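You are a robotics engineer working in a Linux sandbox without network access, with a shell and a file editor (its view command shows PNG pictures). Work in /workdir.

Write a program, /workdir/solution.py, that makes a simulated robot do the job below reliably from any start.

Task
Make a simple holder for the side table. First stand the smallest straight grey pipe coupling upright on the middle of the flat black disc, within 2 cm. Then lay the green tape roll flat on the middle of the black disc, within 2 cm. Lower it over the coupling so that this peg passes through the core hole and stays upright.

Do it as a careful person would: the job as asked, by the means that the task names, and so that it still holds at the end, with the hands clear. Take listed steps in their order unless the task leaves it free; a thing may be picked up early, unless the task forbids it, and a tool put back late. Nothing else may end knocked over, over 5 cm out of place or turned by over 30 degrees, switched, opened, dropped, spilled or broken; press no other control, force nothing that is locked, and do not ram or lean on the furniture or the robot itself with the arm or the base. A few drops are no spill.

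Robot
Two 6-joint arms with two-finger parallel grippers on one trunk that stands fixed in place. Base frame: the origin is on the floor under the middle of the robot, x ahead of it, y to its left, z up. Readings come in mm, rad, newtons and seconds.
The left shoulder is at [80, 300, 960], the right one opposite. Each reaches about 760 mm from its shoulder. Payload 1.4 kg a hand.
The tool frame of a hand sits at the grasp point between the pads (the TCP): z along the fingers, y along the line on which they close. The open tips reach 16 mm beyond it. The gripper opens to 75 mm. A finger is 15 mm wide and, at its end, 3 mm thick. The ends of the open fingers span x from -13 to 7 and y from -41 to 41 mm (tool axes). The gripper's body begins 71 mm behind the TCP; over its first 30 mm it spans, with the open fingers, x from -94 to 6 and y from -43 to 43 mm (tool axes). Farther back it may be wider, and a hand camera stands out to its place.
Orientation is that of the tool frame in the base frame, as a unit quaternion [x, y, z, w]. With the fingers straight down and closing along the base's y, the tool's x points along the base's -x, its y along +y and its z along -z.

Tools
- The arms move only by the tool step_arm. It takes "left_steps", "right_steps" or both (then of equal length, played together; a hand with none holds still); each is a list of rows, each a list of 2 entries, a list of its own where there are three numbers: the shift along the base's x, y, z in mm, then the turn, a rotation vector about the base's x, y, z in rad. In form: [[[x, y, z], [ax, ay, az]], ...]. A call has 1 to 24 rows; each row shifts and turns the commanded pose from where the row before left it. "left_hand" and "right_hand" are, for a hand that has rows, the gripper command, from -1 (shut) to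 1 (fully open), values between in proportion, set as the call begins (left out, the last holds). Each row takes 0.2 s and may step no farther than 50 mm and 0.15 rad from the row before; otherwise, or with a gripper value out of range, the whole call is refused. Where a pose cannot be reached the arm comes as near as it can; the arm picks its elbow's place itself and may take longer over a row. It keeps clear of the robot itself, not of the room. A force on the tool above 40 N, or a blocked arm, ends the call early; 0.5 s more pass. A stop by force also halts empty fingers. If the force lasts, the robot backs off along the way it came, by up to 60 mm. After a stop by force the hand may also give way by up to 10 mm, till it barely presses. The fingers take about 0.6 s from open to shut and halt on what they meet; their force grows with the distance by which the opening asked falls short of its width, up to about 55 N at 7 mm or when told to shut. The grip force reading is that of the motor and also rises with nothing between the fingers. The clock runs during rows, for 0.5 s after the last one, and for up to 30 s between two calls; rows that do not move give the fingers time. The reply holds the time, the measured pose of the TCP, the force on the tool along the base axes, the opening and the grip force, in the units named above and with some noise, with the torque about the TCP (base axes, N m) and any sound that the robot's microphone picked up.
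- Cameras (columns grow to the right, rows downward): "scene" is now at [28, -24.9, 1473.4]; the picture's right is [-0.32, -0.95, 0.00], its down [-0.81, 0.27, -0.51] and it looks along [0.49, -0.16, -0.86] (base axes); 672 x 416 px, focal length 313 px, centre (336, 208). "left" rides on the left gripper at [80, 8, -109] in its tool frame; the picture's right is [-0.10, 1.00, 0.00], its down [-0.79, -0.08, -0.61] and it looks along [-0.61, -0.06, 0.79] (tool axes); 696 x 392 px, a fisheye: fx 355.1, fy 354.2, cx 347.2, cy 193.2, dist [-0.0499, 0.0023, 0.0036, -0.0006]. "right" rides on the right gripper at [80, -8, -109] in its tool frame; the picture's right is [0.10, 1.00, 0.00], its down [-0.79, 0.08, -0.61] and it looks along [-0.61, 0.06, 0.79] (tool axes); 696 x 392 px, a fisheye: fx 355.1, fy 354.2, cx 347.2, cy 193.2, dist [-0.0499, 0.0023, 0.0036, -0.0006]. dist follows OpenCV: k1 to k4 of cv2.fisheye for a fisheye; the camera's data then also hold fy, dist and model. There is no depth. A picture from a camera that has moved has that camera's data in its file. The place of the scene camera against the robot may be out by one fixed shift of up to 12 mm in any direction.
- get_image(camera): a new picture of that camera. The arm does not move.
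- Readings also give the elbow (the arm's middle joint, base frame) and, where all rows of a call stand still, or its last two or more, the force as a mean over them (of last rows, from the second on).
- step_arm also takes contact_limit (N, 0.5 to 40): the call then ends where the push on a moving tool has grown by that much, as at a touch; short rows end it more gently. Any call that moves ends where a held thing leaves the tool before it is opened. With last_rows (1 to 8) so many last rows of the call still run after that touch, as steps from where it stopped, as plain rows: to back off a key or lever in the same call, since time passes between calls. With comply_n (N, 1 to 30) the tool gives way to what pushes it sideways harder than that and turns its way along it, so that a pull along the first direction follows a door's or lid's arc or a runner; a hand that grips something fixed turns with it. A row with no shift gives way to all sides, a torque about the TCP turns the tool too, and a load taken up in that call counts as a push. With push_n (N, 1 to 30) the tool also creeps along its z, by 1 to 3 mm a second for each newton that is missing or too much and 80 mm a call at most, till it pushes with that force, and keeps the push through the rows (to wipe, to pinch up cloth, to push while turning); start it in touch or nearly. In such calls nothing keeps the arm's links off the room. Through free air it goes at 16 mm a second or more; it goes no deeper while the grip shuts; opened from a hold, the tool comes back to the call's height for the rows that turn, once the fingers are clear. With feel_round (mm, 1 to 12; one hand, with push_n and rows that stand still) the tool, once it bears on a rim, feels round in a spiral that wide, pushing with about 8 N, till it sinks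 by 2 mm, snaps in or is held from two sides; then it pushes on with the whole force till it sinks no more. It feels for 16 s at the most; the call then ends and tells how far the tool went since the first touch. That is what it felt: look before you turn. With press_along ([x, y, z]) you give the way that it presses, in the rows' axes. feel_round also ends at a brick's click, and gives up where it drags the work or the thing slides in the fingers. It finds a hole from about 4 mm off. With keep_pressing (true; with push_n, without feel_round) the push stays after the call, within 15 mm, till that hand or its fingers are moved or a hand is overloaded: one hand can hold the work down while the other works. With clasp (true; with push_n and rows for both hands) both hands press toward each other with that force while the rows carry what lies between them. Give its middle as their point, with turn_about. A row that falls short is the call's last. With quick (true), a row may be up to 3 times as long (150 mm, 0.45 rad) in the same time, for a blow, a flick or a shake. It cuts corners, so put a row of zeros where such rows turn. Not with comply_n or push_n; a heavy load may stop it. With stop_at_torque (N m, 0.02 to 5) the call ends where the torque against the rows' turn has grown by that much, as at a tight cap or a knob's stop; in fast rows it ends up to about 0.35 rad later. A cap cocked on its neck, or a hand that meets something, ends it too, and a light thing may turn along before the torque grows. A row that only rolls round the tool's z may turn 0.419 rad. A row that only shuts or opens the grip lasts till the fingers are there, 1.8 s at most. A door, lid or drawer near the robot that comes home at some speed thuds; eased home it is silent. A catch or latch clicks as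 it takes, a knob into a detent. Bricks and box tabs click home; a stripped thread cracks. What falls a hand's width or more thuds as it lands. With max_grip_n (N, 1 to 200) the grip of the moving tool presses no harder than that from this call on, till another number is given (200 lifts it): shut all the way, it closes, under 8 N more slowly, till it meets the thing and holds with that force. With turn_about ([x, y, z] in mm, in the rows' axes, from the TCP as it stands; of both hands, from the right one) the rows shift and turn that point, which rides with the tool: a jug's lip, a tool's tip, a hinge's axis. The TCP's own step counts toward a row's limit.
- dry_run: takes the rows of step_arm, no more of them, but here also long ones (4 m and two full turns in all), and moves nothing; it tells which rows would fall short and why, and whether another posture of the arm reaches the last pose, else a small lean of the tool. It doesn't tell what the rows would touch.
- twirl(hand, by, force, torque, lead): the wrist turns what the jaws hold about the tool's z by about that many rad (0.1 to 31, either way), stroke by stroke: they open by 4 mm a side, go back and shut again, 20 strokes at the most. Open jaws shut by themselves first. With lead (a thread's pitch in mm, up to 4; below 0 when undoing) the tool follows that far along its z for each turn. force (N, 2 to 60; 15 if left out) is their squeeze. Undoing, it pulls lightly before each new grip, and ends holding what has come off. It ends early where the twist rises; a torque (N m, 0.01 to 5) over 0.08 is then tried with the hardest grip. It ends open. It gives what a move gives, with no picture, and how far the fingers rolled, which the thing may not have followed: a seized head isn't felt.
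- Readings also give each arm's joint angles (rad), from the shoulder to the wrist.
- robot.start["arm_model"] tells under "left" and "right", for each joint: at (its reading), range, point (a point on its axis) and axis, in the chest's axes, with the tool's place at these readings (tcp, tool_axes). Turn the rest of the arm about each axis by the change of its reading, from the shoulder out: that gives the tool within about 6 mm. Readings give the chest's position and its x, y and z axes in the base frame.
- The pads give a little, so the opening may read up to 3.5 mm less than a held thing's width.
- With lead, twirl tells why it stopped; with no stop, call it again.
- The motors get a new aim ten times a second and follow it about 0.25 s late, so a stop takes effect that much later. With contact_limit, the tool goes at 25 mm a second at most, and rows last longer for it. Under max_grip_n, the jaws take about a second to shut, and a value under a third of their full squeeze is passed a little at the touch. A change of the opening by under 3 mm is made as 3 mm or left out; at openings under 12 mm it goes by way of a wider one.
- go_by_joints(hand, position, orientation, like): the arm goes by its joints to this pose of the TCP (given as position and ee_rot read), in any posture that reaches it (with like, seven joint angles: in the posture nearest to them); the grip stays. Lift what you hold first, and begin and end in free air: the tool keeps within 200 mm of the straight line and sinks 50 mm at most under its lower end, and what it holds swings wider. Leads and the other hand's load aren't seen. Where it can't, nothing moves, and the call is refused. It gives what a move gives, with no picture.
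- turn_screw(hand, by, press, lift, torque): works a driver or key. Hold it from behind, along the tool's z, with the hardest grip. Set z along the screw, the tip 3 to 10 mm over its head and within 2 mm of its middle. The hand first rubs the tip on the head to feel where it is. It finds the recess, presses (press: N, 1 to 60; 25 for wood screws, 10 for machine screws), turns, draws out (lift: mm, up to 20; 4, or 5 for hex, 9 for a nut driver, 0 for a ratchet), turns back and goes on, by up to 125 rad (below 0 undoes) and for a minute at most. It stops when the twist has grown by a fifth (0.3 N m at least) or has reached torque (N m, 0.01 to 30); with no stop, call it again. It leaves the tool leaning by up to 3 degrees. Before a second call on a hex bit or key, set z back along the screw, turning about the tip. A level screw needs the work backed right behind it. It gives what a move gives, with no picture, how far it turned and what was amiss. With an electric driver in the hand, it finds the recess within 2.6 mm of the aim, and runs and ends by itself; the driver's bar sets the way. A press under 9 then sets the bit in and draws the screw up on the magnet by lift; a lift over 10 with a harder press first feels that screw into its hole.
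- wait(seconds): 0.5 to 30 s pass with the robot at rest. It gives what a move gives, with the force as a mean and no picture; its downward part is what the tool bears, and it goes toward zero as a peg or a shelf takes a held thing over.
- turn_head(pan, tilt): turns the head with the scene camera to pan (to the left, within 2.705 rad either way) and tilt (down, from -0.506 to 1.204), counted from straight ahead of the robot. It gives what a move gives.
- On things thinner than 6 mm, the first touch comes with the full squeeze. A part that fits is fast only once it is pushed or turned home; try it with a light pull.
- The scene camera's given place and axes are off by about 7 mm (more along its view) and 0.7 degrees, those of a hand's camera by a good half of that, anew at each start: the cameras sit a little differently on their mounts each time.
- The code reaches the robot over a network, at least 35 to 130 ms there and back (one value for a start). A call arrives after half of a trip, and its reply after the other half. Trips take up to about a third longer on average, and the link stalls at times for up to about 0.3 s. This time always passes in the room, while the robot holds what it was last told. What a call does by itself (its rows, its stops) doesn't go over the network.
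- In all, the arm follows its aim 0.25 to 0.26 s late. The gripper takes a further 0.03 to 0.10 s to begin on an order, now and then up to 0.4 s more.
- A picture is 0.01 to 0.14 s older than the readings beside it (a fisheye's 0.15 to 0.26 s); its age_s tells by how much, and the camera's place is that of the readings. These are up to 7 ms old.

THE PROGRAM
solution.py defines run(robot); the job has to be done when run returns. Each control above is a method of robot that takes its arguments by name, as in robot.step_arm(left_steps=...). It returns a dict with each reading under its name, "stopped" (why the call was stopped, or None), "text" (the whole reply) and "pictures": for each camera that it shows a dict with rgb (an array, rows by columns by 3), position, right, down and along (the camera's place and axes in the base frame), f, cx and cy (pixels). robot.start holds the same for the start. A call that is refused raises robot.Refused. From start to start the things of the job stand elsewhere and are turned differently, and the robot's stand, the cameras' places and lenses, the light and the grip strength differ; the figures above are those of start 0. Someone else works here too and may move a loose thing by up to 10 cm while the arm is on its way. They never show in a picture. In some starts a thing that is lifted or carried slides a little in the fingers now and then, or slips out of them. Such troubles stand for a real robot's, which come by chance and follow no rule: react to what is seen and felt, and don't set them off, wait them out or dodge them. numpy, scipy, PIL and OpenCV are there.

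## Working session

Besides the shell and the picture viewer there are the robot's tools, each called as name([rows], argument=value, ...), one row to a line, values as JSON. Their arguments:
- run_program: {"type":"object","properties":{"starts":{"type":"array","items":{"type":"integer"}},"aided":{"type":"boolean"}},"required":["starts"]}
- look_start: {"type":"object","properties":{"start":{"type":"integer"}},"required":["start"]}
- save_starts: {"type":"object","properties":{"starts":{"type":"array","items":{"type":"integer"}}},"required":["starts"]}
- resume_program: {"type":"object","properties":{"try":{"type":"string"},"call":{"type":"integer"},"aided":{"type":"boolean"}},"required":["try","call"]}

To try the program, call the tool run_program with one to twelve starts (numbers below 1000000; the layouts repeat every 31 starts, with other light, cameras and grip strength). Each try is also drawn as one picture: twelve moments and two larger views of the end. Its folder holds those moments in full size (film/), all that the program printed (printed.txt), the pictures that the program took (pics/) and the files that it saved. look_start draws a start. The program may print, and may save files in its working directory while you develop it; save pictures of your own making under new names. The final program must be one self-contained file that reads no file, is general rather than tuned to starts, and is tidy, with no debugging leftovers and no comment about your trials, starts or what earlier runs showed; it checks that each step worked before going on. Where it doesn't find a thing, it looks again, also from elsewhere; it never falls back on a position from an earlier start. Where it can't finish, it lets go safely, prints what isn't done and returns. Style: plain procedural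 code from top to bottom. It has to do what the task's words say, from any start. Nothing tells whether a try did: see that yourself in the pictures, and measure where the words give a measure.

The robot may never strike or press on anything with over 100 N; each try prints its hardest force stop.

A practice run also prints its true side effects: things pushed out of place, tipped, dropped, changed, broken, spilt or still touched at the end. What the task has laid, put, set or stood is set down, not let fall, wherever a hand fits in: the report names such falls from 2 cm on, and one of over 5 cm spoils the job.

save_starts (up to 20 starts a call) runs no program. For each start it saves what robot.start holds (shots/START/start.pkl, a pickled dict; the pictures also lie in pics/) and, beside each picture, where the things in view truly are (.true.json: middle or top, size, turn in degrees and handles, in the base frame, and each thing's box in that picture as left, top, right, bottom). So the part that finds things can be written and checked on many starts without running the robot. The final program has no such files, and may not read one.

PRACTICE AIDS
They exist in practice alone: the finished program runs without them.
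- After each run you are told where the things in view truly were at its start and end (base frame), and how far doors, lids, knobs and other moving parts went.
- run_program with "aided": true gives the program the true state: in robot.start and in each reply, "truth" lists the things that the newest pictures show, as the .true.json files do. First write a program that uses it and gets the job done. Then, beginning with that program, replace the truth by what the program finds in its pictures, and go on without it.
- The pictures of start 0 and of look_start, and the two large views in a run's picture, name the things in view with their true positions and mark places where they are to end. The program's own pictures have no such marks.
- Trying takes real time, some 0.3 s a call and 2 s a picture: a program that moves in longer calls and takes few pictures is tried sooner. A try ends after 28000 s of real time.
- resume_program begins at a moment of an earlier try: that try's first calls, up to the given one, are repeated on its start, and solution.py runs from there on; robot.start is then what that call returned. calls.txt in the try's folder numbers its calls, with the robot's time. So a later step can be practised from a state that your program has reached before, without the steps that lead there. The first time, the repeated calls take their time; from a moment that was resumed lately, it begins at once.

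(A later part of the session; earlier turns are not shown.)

View /tmp/m.png

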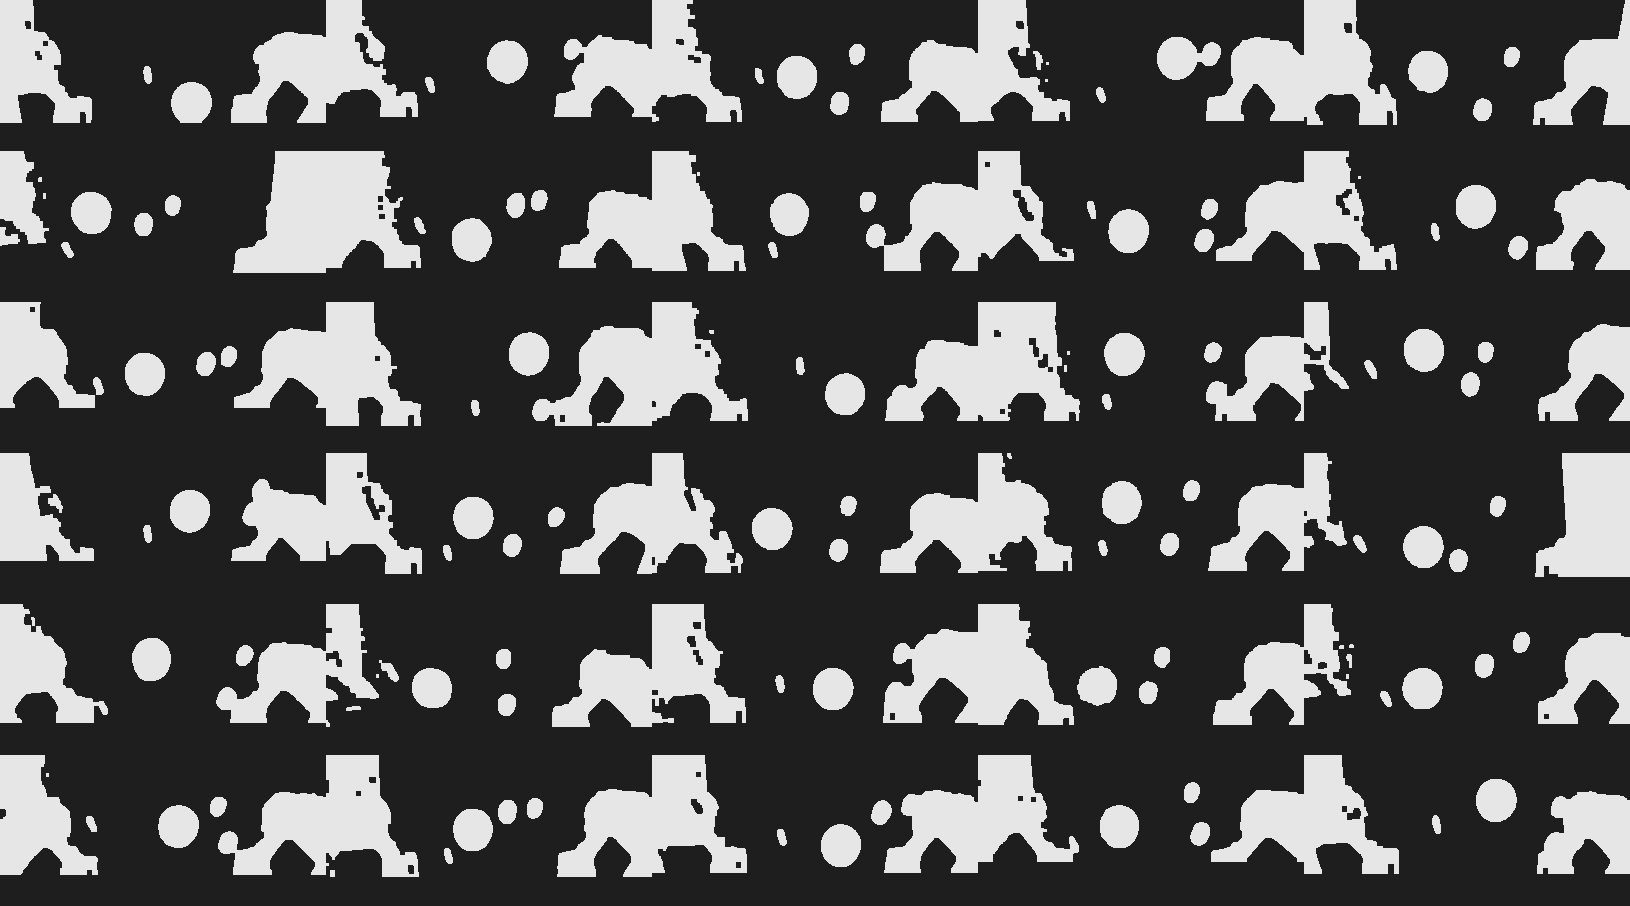

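```bash
cd /workdir; ls -la . dev runs; cat dev/p1_vision.py
```

```text
.:
total 32
drwxr-xr-x  7 agent agent 4096 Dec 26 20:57 .
drwxr-xr-x 22 root  root  4096 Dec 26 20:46 ..
drwxr-xr-x  2 agent agent 4096 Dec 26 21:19 dev
drwxr-xr-x  2 agent agent 4096 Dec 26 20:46 pics
drwxr-xr-x  5 agent agent 4096 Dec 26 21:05 runs
drwxr-xr-x 33 agent agent 4096 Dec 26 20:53 shots
-rw-r--r--  1 agent agent 3567 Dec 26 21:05 solution.py
drwxr-xr-x  3 agent agent 4096 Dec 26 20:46 start0

dev:
total 68
drwxr-xr-x 2 agent agent  4096 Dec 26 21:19 .
drwxr-xr-x 7 agent agent  4096 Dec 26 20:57 ..
-rw-r--r-- 1 agent agent  3104 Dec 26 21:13 D.npy
-rw-r--r-- 1 agent agent   560 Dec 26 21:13 V.npy
-rw-r--r-- 1 agent agent  1478 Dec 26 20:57 base.py
-rw-r--r-- 1 agent agent  6299 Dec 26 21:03 bundle.py
-rw-r--r-- 1 agent agent  3924 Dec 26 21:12 fb.py
-rw-r--r-- 1 agent agent  2018 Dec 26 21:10 fing.py
-rw-r--r-- 1 agent agent  1688 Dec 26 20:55 kin.py
-rw-r--r-- 1 agent agent   542 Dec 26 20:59 mont.py
-rw-r--r-- 1 agent agent 12263 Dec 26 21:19 p1_vision.py
-rw-r--r-- 1 agent agent  3279 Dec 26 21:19 p2_scene.py
-rw-r--r-- 1 agent agent  1010 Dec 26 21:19 t_scene.py
-rw-r--r-- 1 agent agent  1348 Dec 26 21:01 vis.py

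runs:
total 20
drwxr-xr-x 5 agent agent 4096 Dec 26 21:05 .
drwxr-xr-x 7 agent agent 4096 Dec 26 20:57 ..
drwxr-xr-x 4 agent agent 4096 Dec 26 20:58 003_start2
drwxr-xr-x 4 agent agent 4096 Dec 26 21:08 004_start2
drwxr-xr-x 4 agent agent 4096 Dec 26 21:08 004_start4
"""Stand the small pipe coupling (the peg) on the black disc, then lower the green roll over it.

The head camera gives a rough map of the table. All close work goes by the hand cameras: the
known outlines of the things are fitted to the pictures, which also tells how the hand really
leans and how a thing sits in the fingers. Lengths are in mm, angles in rad.
"""
import cv2
import numpy as np
from scipy.ndimage import gaussian_filter1d, map_coordinates
from scipy.spatial.transform import Rotation

UP = np.array([0.0, 0.0, 1.0])
DEG = np.pi / 180

# The things.
RADIUS = {"peg": 13.6, "roll": 30.8, "disc": 78.8}
HEIGHT = {"peg": 39.2, "roll": 19.0, "disc": 8.2}
PEG_BORE, ROLL_CORE = 9.5, 20.4
DISC_BLACK, DISC_FACE = 74.6, 6.0
TABLE_GUESS = 860.0
TABLE_TINT = np.array([1.07, 1.0, 0.915])

# The hands, in the tool frame. A finger's corners count y from its inner face outward.
FINGER = np.array([[-48.5, 2.3, -31.0], [-18.4, 0.2, 1.2], [-5.3, 0.2, 16.2], [4.8, 0.3, 16.6],
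                   [6.2, 2.5, 15.8], [6.2, 7.3, -11.8], [5.9, 24.2, -51.4], [6.0, 24.8, -62.0]])

# Picture layers: each is high on the thing whose outline is sought in it.
LIGHT, DARK, GREEN, NOT_GREEN, BLUE = range(5)
LEAST_EDGE = np.array([3.5, 3.5, 1.5, 1.5, 0.9])


class Setback(Exception):
    """A step did not work out, so the table has to be looked over afresh."""


# ---------------------------------------------------------------- geometry

def unit(vector):
    return vector / (np.linalg.norm(vector, axis=-1, keepdims=True) + 1e-12)


def rotation(vector):
    return Rotation.from_rotvec(vector).as_matrix()


def turn_onto(a, b):
    """The shortest rotation vector that takes direction a to direction b."""
    return unit(np.cross(a, b)) * np.arctan2(np.linalg.norm(np.cross(a, b)), a @ b)


def flat(heading):
    return np.array([np.cos(heading), np.sin(heading), 0.0])


def apart(a, b):
    """Horizontal distance."""
    return np.hypot(a[0] - b[0], a[1] - b[1])


def grid(*spans):
    """All points of a grid given as (from, to, step) for each axis."""
    ticks = [np.arange(low, high + 1e-6, step) for low, high, step in spans]
    return np.stack(np.meshgrid(*ticks, indexing="ij"), -1).reshape(-1, len(spans))


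def new_thing(kind, foot, axis=UP):
    """A thing is placed by the middle of its underside and the direction of its axis."""
    return {"kind": kind, "foot": np.array(foot, float), "axes": rotation(turn_onto(UP, axis))}


def middle(thing):
    return thing["foot"] + thing["axes"][:, 2] * HEIGHT[thing["kind"]] / 2


def moved(thing, turn=np.eye(3), pivot=np.zeros(3), shift=np.zeros(3)):
    return dict(thing, foot=pivot + turn @ (thing["foot"] - pivot) + shift, axes=turn @ thing["axes"])


# ---------------------------------------------------------------- cameras

def camera_axes(picture):
    axes = np.array([picture["right"], picture["down"], picture["along"]], float).T
    return Rotation.from_matrix(axes).as_matrix()


def project(view, points):
    """Pixels at which points appear."""
    lens = view["lens"]
    x, y, z = np.moveaxis((points - view["place"]) @ view["axes"], -1, 0)
    if "dist" in lens:
        off = np.hypot(x, y) + 1e-9
        angle = np.arctan2(off, z)
        scale = angle * np.polyval([*lens["dist"][::-1], 1], np.minimum(angle, 1.5) ** 2) / off
    else:
        scale = 1 / np.maximum(z, 1e-3)
    return np.stack([lens["f"] * scale * x + lens["cx"],
                     lens.get("fy", lens["f"]) * scale * y + lens["cy"]], -1)


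def new_view(picture, place, axes):
    hidden = np.ones(picture["rgb"].shape[:2], np.uint8)
    hidden[4:-4, 4:-4] = 0
    return {"lens": picture, "place": np.array(place, float), "axes": axes, "hidden": hidden}


def colours_at(view, points):
    pixels = project(view, points)
    return np.stack([map_coordinates(plane, [pixels[..., 1], pixels[..., 0]], np.float32, order=1)
                     for plane in np.moveaxis(view["lens"]["rgb"], -1, 0)], -1)


def add_layers(view, cast):
    """Takes the colour cast out of the picture and splits it into the layers."""
    red, green, blue = np.moveaxis(view["lens"]["rgb"] * np.float32(cast.mean() / cast), -1, 0)
    light, greenness = (red + green + blue) / 3, green - (red + blue) / 2
    view["layers"] = np.stack([light, -light, greenness, -greenness, blue - red])


def hide(view, points):
    """Marks what lies behind a convex body as out of sight."""
    hull = cv2.convexHull(np.clip(project(view, points), -3000, 3000).astype(np.int32))
    cv2.fillConvexPoly(view["hidden"], hull, 1)
    cv2.polylines(view["hidden"], [hull], True, 1, 5)


def pixel_index(view, pixels):
    rows, columns = view["hidden"].shape
    return (np.clip(pixels[..., 1] + 0.5, 0, rows - 1).astype(int),
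            np.clip(pixels[..., 0] + 0.5, 0, columns - 1).astype(int))


# ---------------------------------------------------------------- outlines

def arc(radius, height, angles, layer):
    """Points of a circle with their tangents, outward directions and layer."""
    out = np.stack([np.cos(angles), np.sin(angles), 0 * angles], 1)
    return radius * out + height * UP, np.cross(UP, out), out, np.full(len(angles), layer)


def line(start, end, count, out, layer):
    points = start + np.outer((np.arange(count) + 0.5) / count * 0.86 + 0.07, end - start)
    return points, np.tile(unit(end - start), (count, 1)), np.tile(out, (count, 1)), np.full(count, layer)


def finger_corners(side, opening):
    return (FINGER + [0, opening / 2, 0]) * [1, side, 1]


def finger_outline(opening):
    parts = []
    for side in (1, -1):
        corners = finger_corners(side, opening)
        outs = [[0, -side, 0]] * 3 + [[1, 0, 1]] + [[0, side, 0]] * 3
        parts += [line(a, b, count, out, DARK)
                  for a, b, count, out in zip(corners, corners[1:], (8, 8, 4, 2, 10, 10, 3), outs)]
    return parts


def round_outline(kind, eye):
    """The edges of the disc, peg or roll that show from the eye, in the thing's own frame."""
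    radius, height = RADIUS[kind], HEIGHT[kind]
    facing = np.arctan2(eye[1], eye[0])
    half = np.arccos(min(0.99, radius / (np.hypot(eye[0], eye[1]) + 1e-9)))
    spread = np.linspace(-0.9, 0.9, {"peg": 16, "roll": 24, "disc": 36}[kind])
    near, far = facing + half * spread, facing + np.pi + (np.pi - half) * spread
    if kind == "disc":
        return [arc(radius, height, far, LIGHT), arc(radius, 0, near[::2], LIGHT),
                arc(DISC_BLACK, height, near, DARK), arc(DISC_BLACK, DISC_FACE, far, DARK)]
    layer = BLUE if kind == "peg" else GREEN
    parts = []
    for level, out in ((0, -UP), (height, UP)):
        points, tangents, _, layers = arc(radius, level, far if (eye - level * UP) @ out > 0 else near, layer)
        parts.append((points, tangents, np.tile(out, (len(points), 1)), layers))
    for out in (flat(facing - half), flat(facing + half)):
        for low, high in ((0, 0.42), (0.58, 1)) if kind == "peg" else ((0, 1),):
            parts.append(line(radius * out + low * height * UP, radius * out + high * height * UP, 10, out, layer))
    if eye[2] - height > 0.2 * np.linalg.norm(eye):
        circle = np.linspace(0, 2 * np.pi, 16, endpoint=False)
        parts.append(arc(PEG_BORE, height, circle, DARK) if kind == "peg" else arc(ROLL_CORE, height, circle, NOT_GREEN))
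    return parts


def outline(view, thing):
    """A thing's outline: points, their outward normals in the picture, and layers."""
    foot, axes = thing["foot"], thing["axes"]
    if thing["kind"] == "fingers":
        parts = finger_outline(thing["opening"])
    else:
        parts = round_outline(thing["kind"], (view["place"] - foot) @ axes)
    points, tangents, outs, layers = (np.concatenate(column) for column in zip(*parts))
    points = foot + points @ axes.T
    pixels = project(view, points)
    normals = unit(project(view, points + 0.01 * tangents @ axes.T) - pixels)[:, ::-1] * [1, -1]
    outward = project(view, points + 0.01 * outs @ axes.T) - pixels
    return points, normals * np.sign((normals * outward).sum(1, keepdims=True)), layers


def best_shift(view, thing, shifts, blur=2.0):
    """Of the given shifts of a thing, the one at which its outline lies best on edges."""
    points, normals, layers = (column[::2] for column in outline(view, thing))
    smooth = np.stack([cv2.GaussianBlur(layer, (0, 0), blur) for layer in view["layers"]])
    down, across = np.gradient(smooth * (blur / LEAST_EDGE[:, None, None]).astype(np.float32), axis=(1, 2))
    scores = []
    for some in np.array_split(shifts, len(shifts) // 3000 + 1):
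        rows, columns = pixel_index(view, project(view, points + some[:, None]))
        fall = -across[layers, rows, columns] * normals[:, 0] - down[layers, rows, columns] * normals[:, 1]
        scores.append((np.tanh(fall / 4) * (1 - view["hidden"][rows, columns])).mean(1))
    return shifts[np.concatenate(scores).argmax()]


def find_edges(view, thing, reach):
    """Looks for edges within reach of the outline.

    Gives the points where one was found, how their pixels go along the normal as they move,
    how far off the edges are, and how many points were in sight.
    """
    points, normals, layers = outline(view, thing)
    pixels = project(view, points)
    in_sight = view["hidden"][pixel_index(view, pixels)] == 0
    steps = np.arange(-reach - 3, reach + 3.01, 0.25)
    beside = normals[:, ::-1] * [1, -1]
    spots = (pixels[:, None, None] + steps[None, :, None, None] * normals[:, None, None]
             + np.array([-1, 0, 1])[None, None, :, None] * beside[:, None, None])
    index = [np.broadcast_to(layers[:, None, None], spots.shape[:3]), spots[..., 1], spots[..., 0]]
    profile = map_coordinates(view["layers"], index, order=1, mode="nearest").mean(2)
    fall = -4 * gaussian_filter1d(profile, 3.0, axis=1, order=1)[:, 11:-11]
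    peak = np.clip(fall.argmax(1), 1, fall.shape[1] - 2)
    before, top, after = (fall[np.arange(len(peak)), peak + k] for k in (-1, 0, 1))
    offsets = steps[11 + peak] + 0.125 * (before - after) / np.minimum(before - 2 * top + after, -1e-6)
    found = in_sight & (top > LEAST_EDGE[layers]) & (top >= before) & (top >= after)
    slopes = np.stack([((project(view, points + 0.01 * axis) - pixels) * normals).sum(1) * 100
                       for axis in np.eye(3)], 1)
    return points[found], slopes[found], offsets[found], in_sight.sum()


def fit(view, things, pivot, tilt, height, sideways=30.0, yaw=0.5, reaches=(8, 6, 4, 3, 2, 2)):
    """Fits things that tilt about the pivot and rise together, but slide and turn singly.

    tilt, height, sideways and yaw say how far off the given places may be. Each thing comes
    back with "hits", its outline points that lie on an edge, and "share", their share.
    """
    prior = 1 / np.array([tilt, tilt, height] + [sideways, sideways, yaw] * len(things)) ** 2
    total = np.zeros(len(prior))
    for reach in reaches:
        blocks, offsets = [], []
        for i, thing in enumerate(things):
            points, slopes, off, _ = find_edges(view, thing, reach)
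            block = np.zeros((len(points), len(prior)))
            block[:, :2] = np.cross(points - pivot, slopes)[:, :2]
            block[:, 2] = slopes[:, 2]
            block[:, 3 + 3 * i:5 + 3 * i] = slopes[:, :2]
            block[:, 5 + 3 * i] = np.cross(points - thing["foot"], slopes)[:, 2]
            blocks.append(block)
            offsets.append(off)
        slopes, offsets = np.concatenate(blocks), np.concatenate(offsets)
        step = np.zeros(len(prior))
        for scale in (reach, reach / 2, reach / 4, reach / 5):
            weighted = slopes.T / (1 + ((offsets - slopes @ step) / scale) ** 2)
            step = np.linalg.solve(weighted @ slopes + np.diag(prior), weighted @ offsets - prior * total)
        total += step
        things = [moved(moved(thing, rotation(own[2] * UP), thing["foot"]),
                        rotation([step[0], step[1], 0]), pivot, np.array([own[0], own[1], step[2]]))
                  for thing, own in zip(things, step[3:].reshape(-1, 3))]
    for thing in things:
        _, _, off, in_sight = find_edges(view, thing, 2)
        thing["hits"] = int((abs(off) < 0.9).sum())
        thing["share"] = thing["hits"] / max(in_sight, 1)
    return things
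```

```bash
cd /workdir; cat dev/p2_scene.py; cat dev/t_scene.py; cat dev/kin.py; cat dev/base.py; cat dev/vis.py; cat dev/mont.py; cat dev/fing.py
```

```text
# ---------------------------------------------------------------- the head camera

MAP_X, MAP_Y, MAP_STEP = (350, 950), (-650, 650), 4.0


def map_points(height):
    points = grid((*MAP_X, MAP_STEP), (*MAP_Y, MAP_STEP), (height, height, 1))
    return points.reshape(-1, int((MAP_Y[1] - MAP_Y[0]) / MAP_STEP) + 1, 3)


def map_value(chart, points):
    cells = (np.atleast_2d(points)[:, :2] - [MAP_X[0], MAP_Y[0]]) / MAP_STEP
    return map_coordinates(chart, cells.T, order=1, mode="nearest")


def tint(colours):
    """Blueness and greenness, whatever the brightness."""
    red, green, blue = np.moveaxis(np.log(cv2.GaussianBlur(colours, (0, 0), 0.8) + 4), -1, 0)
    return np.stack([blue - red, green - (red + blue) / 2], -1)


def blobs(mask):
    count, labels = cv2.connectedComponents(mask.astype(np.uint8))
    return [labels == i for i in range(1, count)]


def grown(mask, distance):
    return cv2.distanceTransform((~mask).astype(np.uint8), cv2.DIST_L2, 5) * MAP_STEP <= distance


def read_scene(picture):
    """Maps the table from a picture of the head camera. Things that aren't found are left out."""
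    view = new_view(picture, picture["position"], camera_axes(picture))
    wood = np.median(colours_at(view, grid((540, 800, 10), (-400, 300, 10), (TABLE_GUESS, TABLE_GUESS, 1))), 0)
    add_layers(view, wood / TABLE_TINT)
    disc = new_thing("disc", [650, 0, TABLE_GUESS])
    disc["foot"] += best_shift(view, disc, grid((-200, 220, 4), (-480, 480, 4), (0, 0, 1)), blur=1.0)
    disc, = fit(view, [disc], disc["foot"], tilt=0.1 * DEG, height=15, reaches=(3, 3, 2, 2, 2))
    if disc["share"] < 0.4 or disc["hits"] < 40:
        return {}
    top = disc["foot"][2]
    table = {"disc": new_thing("disc", disc["foot"]), "top": top}

    points = map_points(top)
    wood_tint = tint(np.float32([[wood]]))[0, 0]
    blueness, greenness = np.moveaxis(tint(colours_at(view, points)) - wood_tint, -1, 0)
    bare = (abs(blueness) < 0.09) & (abs(greenness) < 0.06)
    bare = cv2.morphologyEx(bare.astype(np.uint8), cv2.MORPH_OPEN, np.ones((5, 5))) > 0
    table["edge"] = points[np.argmax(bare.mean(1) > 0.3), 0, 0]
    on_table = points[..., 0] > table["edge"] + 8
    on_disc = np.linalg.norm(points - disc["foot"], axis=-1) < RADIUS["disc"] + 12
    table["clutter"] = cv2.morphologyEx((~bare & on_table).astype(np.uint8), cv2.MORPH_OPEN, np.ones((3, 3))) > 0

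    for kind, layer, least, area in (("roll", 1, 0.25, 3200), ("peg", 0, 0.24, 1400)):
        points = map_points(top + 0.55 * HEIGHT[kind])
        shade = (tint(colours_at(view, points)) - wood_tint)
        mask = (shade[..., layer] > least) & (points[..., 0] > table["edge"])
        if kind == "peg":
            mask &= (shade[..., 1] < 0.1) & (~on_disc | (shade[..., 0] > 0.31))
        best = 0.3
        for blob in blobs(mask):
            size = blob.sum() * MAP_STEP ** 2 / area
            if not 0.15 < size < 2.5:
                continue
            around = grown(blob, 36) & ~grown(blob, 16) & on_table
            score = (bare | on_disc)[around].mean() * min(size, 1 / size) ** 0.5
            if score > best:
                best, table[kind] = score, new_thing(kind, [*points[blob].mean(0)[:2], top])
                table[kind]["score"] = score, size
    return table


exec(open('p1_vision.py').read()+open('p2_scene.py').read())
import pickle,json,time
np.set_printoptions(suppress=True,linewidth=200,precision=1)
ims=[]
for s in range(31):
    d=pickle.load(open(f'/workdir/shots/{s}/start.pkl','rb'));th={}
    for c in ['scene','left','right']:
        for t in json.load(open(f'/workdir/shots/{s}/pics/000_{c}.true.json'))['things']:
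            if t['size'][0]!=40: th[t['name']]=np.array(t['centre'])
    t0=time.time();T=read_scene(d['pictures']['scene']);t0=time.time()-t0
    if not T: print(s,'none');continue
    e=T['disc']['foot'][:2]-th['reactor disc'][:2]
    print(s,'%.1fs'%t0,'disc',e,'top %.0f'%T['top'],'edge',T['edge']-e[0].round(),*[(k,T[k]['foot'][:2]-th[n][:2]-e,np.round(T[k]['score'],2).tolist()) if k in T else (k,None) for k,n in(('peg','pipe coupling'),('roll','insulating tape'))])
    ims.append(T['clutter'][::-1,::-1]*200+30)
ims+=[ims[0]*0]*5
cv2.imwrite('/tmp/m.png',np.vstack([np.hstack(ims[i:i+5]) for i in range(0,30,5)]).astype(np.uint8))
import numpy as np, pickle
from scipy.spatial.transform import Rotation as Ro
from scipy.optimize import least_squares
def load(s=0):
    return pickle.load(open(f'/workdir/shots/{s}/start.pkl','rb'))
J=[0,1,3,4,5,6]
def fk(m,q):
    R=np.eye(3);t=np.zeros(3);pts=[]
    for k,i in enumerate(J):
        p=np.array(m['point'][i]);a=np.array(m['axis'][i]);a=a/np.linalg.norm(a)
        r=Ro.from_rotvec(a*(q[k]-m['at'][i])).as_matrix()
        pts.append(R@p+t+[0,0,960])
        t=t+R@(p-r@p);R=R@r
    return R@np.array(m['tcp'])+t+[0,0,960],R@np.array(m['tool_axes']).T,pts
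def toolR(az,tilt,roll=0):
    R0=np.array([[-1,0,0],[0,1,0],[0,0,-1.]]).T
    return Ro.from_euler('z',az).as_matrix()@Ro.from_euler('y',-tilt).as_matrix()@R0@Ro.from_euler('z',roll).as_matrix()
def ik(m,p,R,q0=None):
    lo=np.array([m['range'][i][0] for i in J]);hi=np.array([m['range'][i][1] for i in J])
    if q0 is None:q0=np.array([m['at'][i] for i in J])
    def f(q):
        a,b,_=fk(m,q)
        return np.r_[a-p,200*Ro.from_matrix(b@R.T).as_rotvec()]
    r=least_squares(f,np.clip(q0,lo+1e-3,hi-1e-3),bounds=(lo,hi))
    return r.x,np.linalg.norm(r.fun)
if __name__=='__main__':
    m=load()['arm_model']['left']
    for tilt in [0,20,30,40,45,50,55,60,65,70,80,90]:
        out=[]
        for z in [880,900,930,980]:
            q=None;best=None;first=None
            for r in range(300,800,5):
                q,e=ik(m,np.array([60+r,300,z]),toolR(0,np.radians(tilt)),q)
                if e<0.5:
                    best=(r,np.round(q,2)); first=first or r
            out.append((first,best[0]))
        R=toolR(0,np.radians(tilt))
        print(tilt,out,best[1],'cam',np.round(R@[80,8,-109]))
import numpy as np, pickle, cv2
from scipy.spatial.transform import Rotation as Ro
LOG=[]
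def toolR(az,tilt,roll=0):
    R0=np.array([[-1,0,0],[0,1,0],[0,0,-1.]]).T
    return Ro.from_euler('z',az,degrees=True).as_matrix()@Ro.from_euler('y',-tilt,degrees=True).as_matrix()@R0@Ro.from_euler('z',roll,degrees=True).as_matrix()
S={}
def note(r,tag):
    S['r']=r; LOG.append((tag,r))
    return r
def pose(h):
    r=S['r']; return np.array(r[h+'_position']),Ro.from_quat(r[h+'_ee_rot']).as_matrix()
def move(robot,h,p,R,grip=None,step=30,rest=2,**kw):
    p0,R0=pose(h)
    d=np.array(p)-p0; w=Ro.from_matrix(R@R0.T).as_rotvec()
    n=int(max(1,np.ceil(np.linalg.norm(d)/step),np.ceil(np.linalg.norm(w)/0.12)))
    rows=[[(d/n).tolist(),(w/n).tolist()]]*n+[[[0,0,0],[0,0,0]]]*rest
    a={h+'_steps':rows}
    if grip is not None:a[h+'_hand']=grip
    r=note(robot.step_arm(**a,**kw),'move')
    p1,R1=pose(h)
    print(h,'t',r['time'],'want',np.round(p,1),'err',np.round(p1-p,1),np.round(np.degrees(Ro.from_matrix(R1@R.T).as_rotvec()),1),'F',r[h+'_contact_force'],'T',r[h+'_wrist_torque'],'g',r[h+'_grip_width'],r['stopped'],list(r['pictures']))
    return r
def snap(robot,c,tag=''):
    r=robot.get_image(camera=c); LOG.append(('img'+tag,r)); return r
def dump():
    pickle.dump(LOG,open('log.pkl','wb'))
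def azof(h,p):
    return np.degrees(np.arctan2(p[1]-(300 if h=='left' else -300),p[0]-60))
def dirv(az): return np.array([np.cos(np.radians(az)),np.sin(np.radians(az)),0])
import numpy as np, cv2, pickle
from scipy.spatial.transform import Rotation as Ro
from scipy.optimize import least_squares
from scipy.ndimage import map_coordinates, gaussian_filter1d
def axes(p): 
    A=np.array([p['right'],p['down'],p['along']],float).T
    u,_,v=np.linalg.svd(A); return u@v
def proj(p,X):
    X=np.atleast_2d(X)
    if 'dist' in p:
        r=np.hypot(X[:,0],X[:,1])+1e-9; th=np.arctan2(r,X[:,2]); k=p['dist']
        s=th*(1+k[0]*th**2+k[1]*th**4+k[2]*th**6+k[3]*th**8)/r
        return np.c_[p['f']*s*X[:,0]+p['cx'],p['fy']*s*X[:,1]+p['cy']]
    return np.c_[p['f']*X[:,0]/X[:,2]+p['cx']-.5,p['f']*X[:,1]/X[:,2]+p['cy']-.5]
def ray(p,uv):
    uv=np.atleast_2d(uv).astype(float)
    if 'dist' in p:
        x=(uv[:,0]-p['cx'])/p['f'];y=(uv[:,1]-p['cy'])/p['fy'];d=np.hypot(x,y)+1e-9;th=d.copy();k=p['dist']
        for _ in range(8): th=d/(1+k[0]*th**2+k[1]*th**4+k[2]*th**6+k[3]*th**8)
        return np.c_[np.sin(th)*x/d,np.sin(th)*y/d,np.cos(th)]
    v=np.c_[(uv[:,0]-p['cx']+.5)/p['f'],(uv[:,1]-p['cy']+.5)/p['f'],np.ones(len(uv))]
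    return v/np.linalg.norm(v,axis=1)[:,None]
def pics(run):
    L=pickle.load(open(run+'/log.pkl','rb')); out=[];last=None
    for tag,r in L:
        if 'left_position' in r: last=r
        for c,p in r.get('pictures',{}).items(): out.append((tag,c,p,last,r.get('truth')))
    return out
import sys,cv2,numpy as np,os
out=sys.argv[1];cols=int(sys.argv[2]);fs=sys.argv[3:]
ims=[]
for f in fs:
    i=cv2.imread(f)
    if 'scene' not in f and 'film' not in f: i=i[::-1,::-1].copy()
    c=np.zeros((416 if any('scene' in g or 'film' in g for g in fs) else 392,696,3),np.uint8);c[:i.shape[0],:i.shape[1]]=i[:c.shape[0],:696]
    cv2.putText(c,os.path.basename(f),(5,18),0,0.55,(0,255,255),1);ims.append(c)
while len(ims)%cols: ims.append(ims[0]*0)
cv2.imwrite(out,np.vstack([np.hstack(ims[i:i+cols]) for i in range(0,len(ims),cols)]))
from vis import *
np.set_printoptions(suppress=True,linewidth=200,precision=1)
def mount(h):
    s=1 if h=='left' else -1
    A=np.array([[-0.098*s,0.995,0],[-0.788,-0.077*s,-0.611],[-0.608,-0.060*s,0.792]]).T
    u,_,v=np.linalg.svd(A); return u@v,np.array([80,8.*s,-109.5])
if __name__=='__main__':
  res={}
  for s in(2,4):
    for h in('left','right'):
        P=[x for x in pics(f'/workdir/runs/004_start{s}') if x[0]=='imgfinger' and x[1]==h][:4]
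        A,t=mount(h);sg=1 if h=='left' else -1
        al=np.radians(np.arange(28,64,1.));tt=np.arange(-1,1,.001)
        E=[];W=[]
        for tag,c,p,st,_ in P:
            a,T=np.meshgrid(al,tt,indexing='ij')
            X=np.c_[-np.sin(a).ravel(),T.ravel()*sg,np.cos(a).ravel()]
            uv=proj(p,X@A);g=map_coordinates(p['rgb'].mean(2),[uv[:,1],uv[:,0]],order=1).reshape(a.shape)
            E.append(g);W.append(st[h+'_grip_width'])
        res[s,h]=(E,W)
        print(s,h,W)
        for i,a in enumerate(al):
            out=[]
            for side in(1,-1):
                e=[]
                for g,w in zip(E,W):
                    r=g[i];mid=np.argmin(abs(tt+8/120));seq=np.arange(mid,len(tt)) if side>0 else np.arange(mid,-1,-1)
                    v=r[seq];lv=(v[:20].mean()+v.min())/2 if False else 85
                    d=np.nonzero(v<lv)[0]
                    if len(d)==0 or d[0]==0: e.append((np.nan,np.nan));continue
                    k=d[0];b=np.nonzero(v[k:]>lv)[0]
                    e.append((tt[seq[k]],tt[seq[k+b[0]]] if len(b) else np.nan))
                e=np.array(e)
                for j in(0,1):
                    if np.isfinite(e[:,j]).all():
                        k,b=np.polyfit(side*np.array(W)/2,e[:,j],1);rho=1/k;rs=np.std(e[:,j]-k*side*np.array(W)/2-b)
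                        out.append(np.array([80-rho*np.sin(a),side*(b*rho+8),-109.5+rho*np.cos(a)]) if rs<.002 else np.full(3,np.nan))
                    else: out.append(np.full(3,np.nan))
            if s==4 or h=='left':print(int(np.degrees(a)+.5),*out)
```

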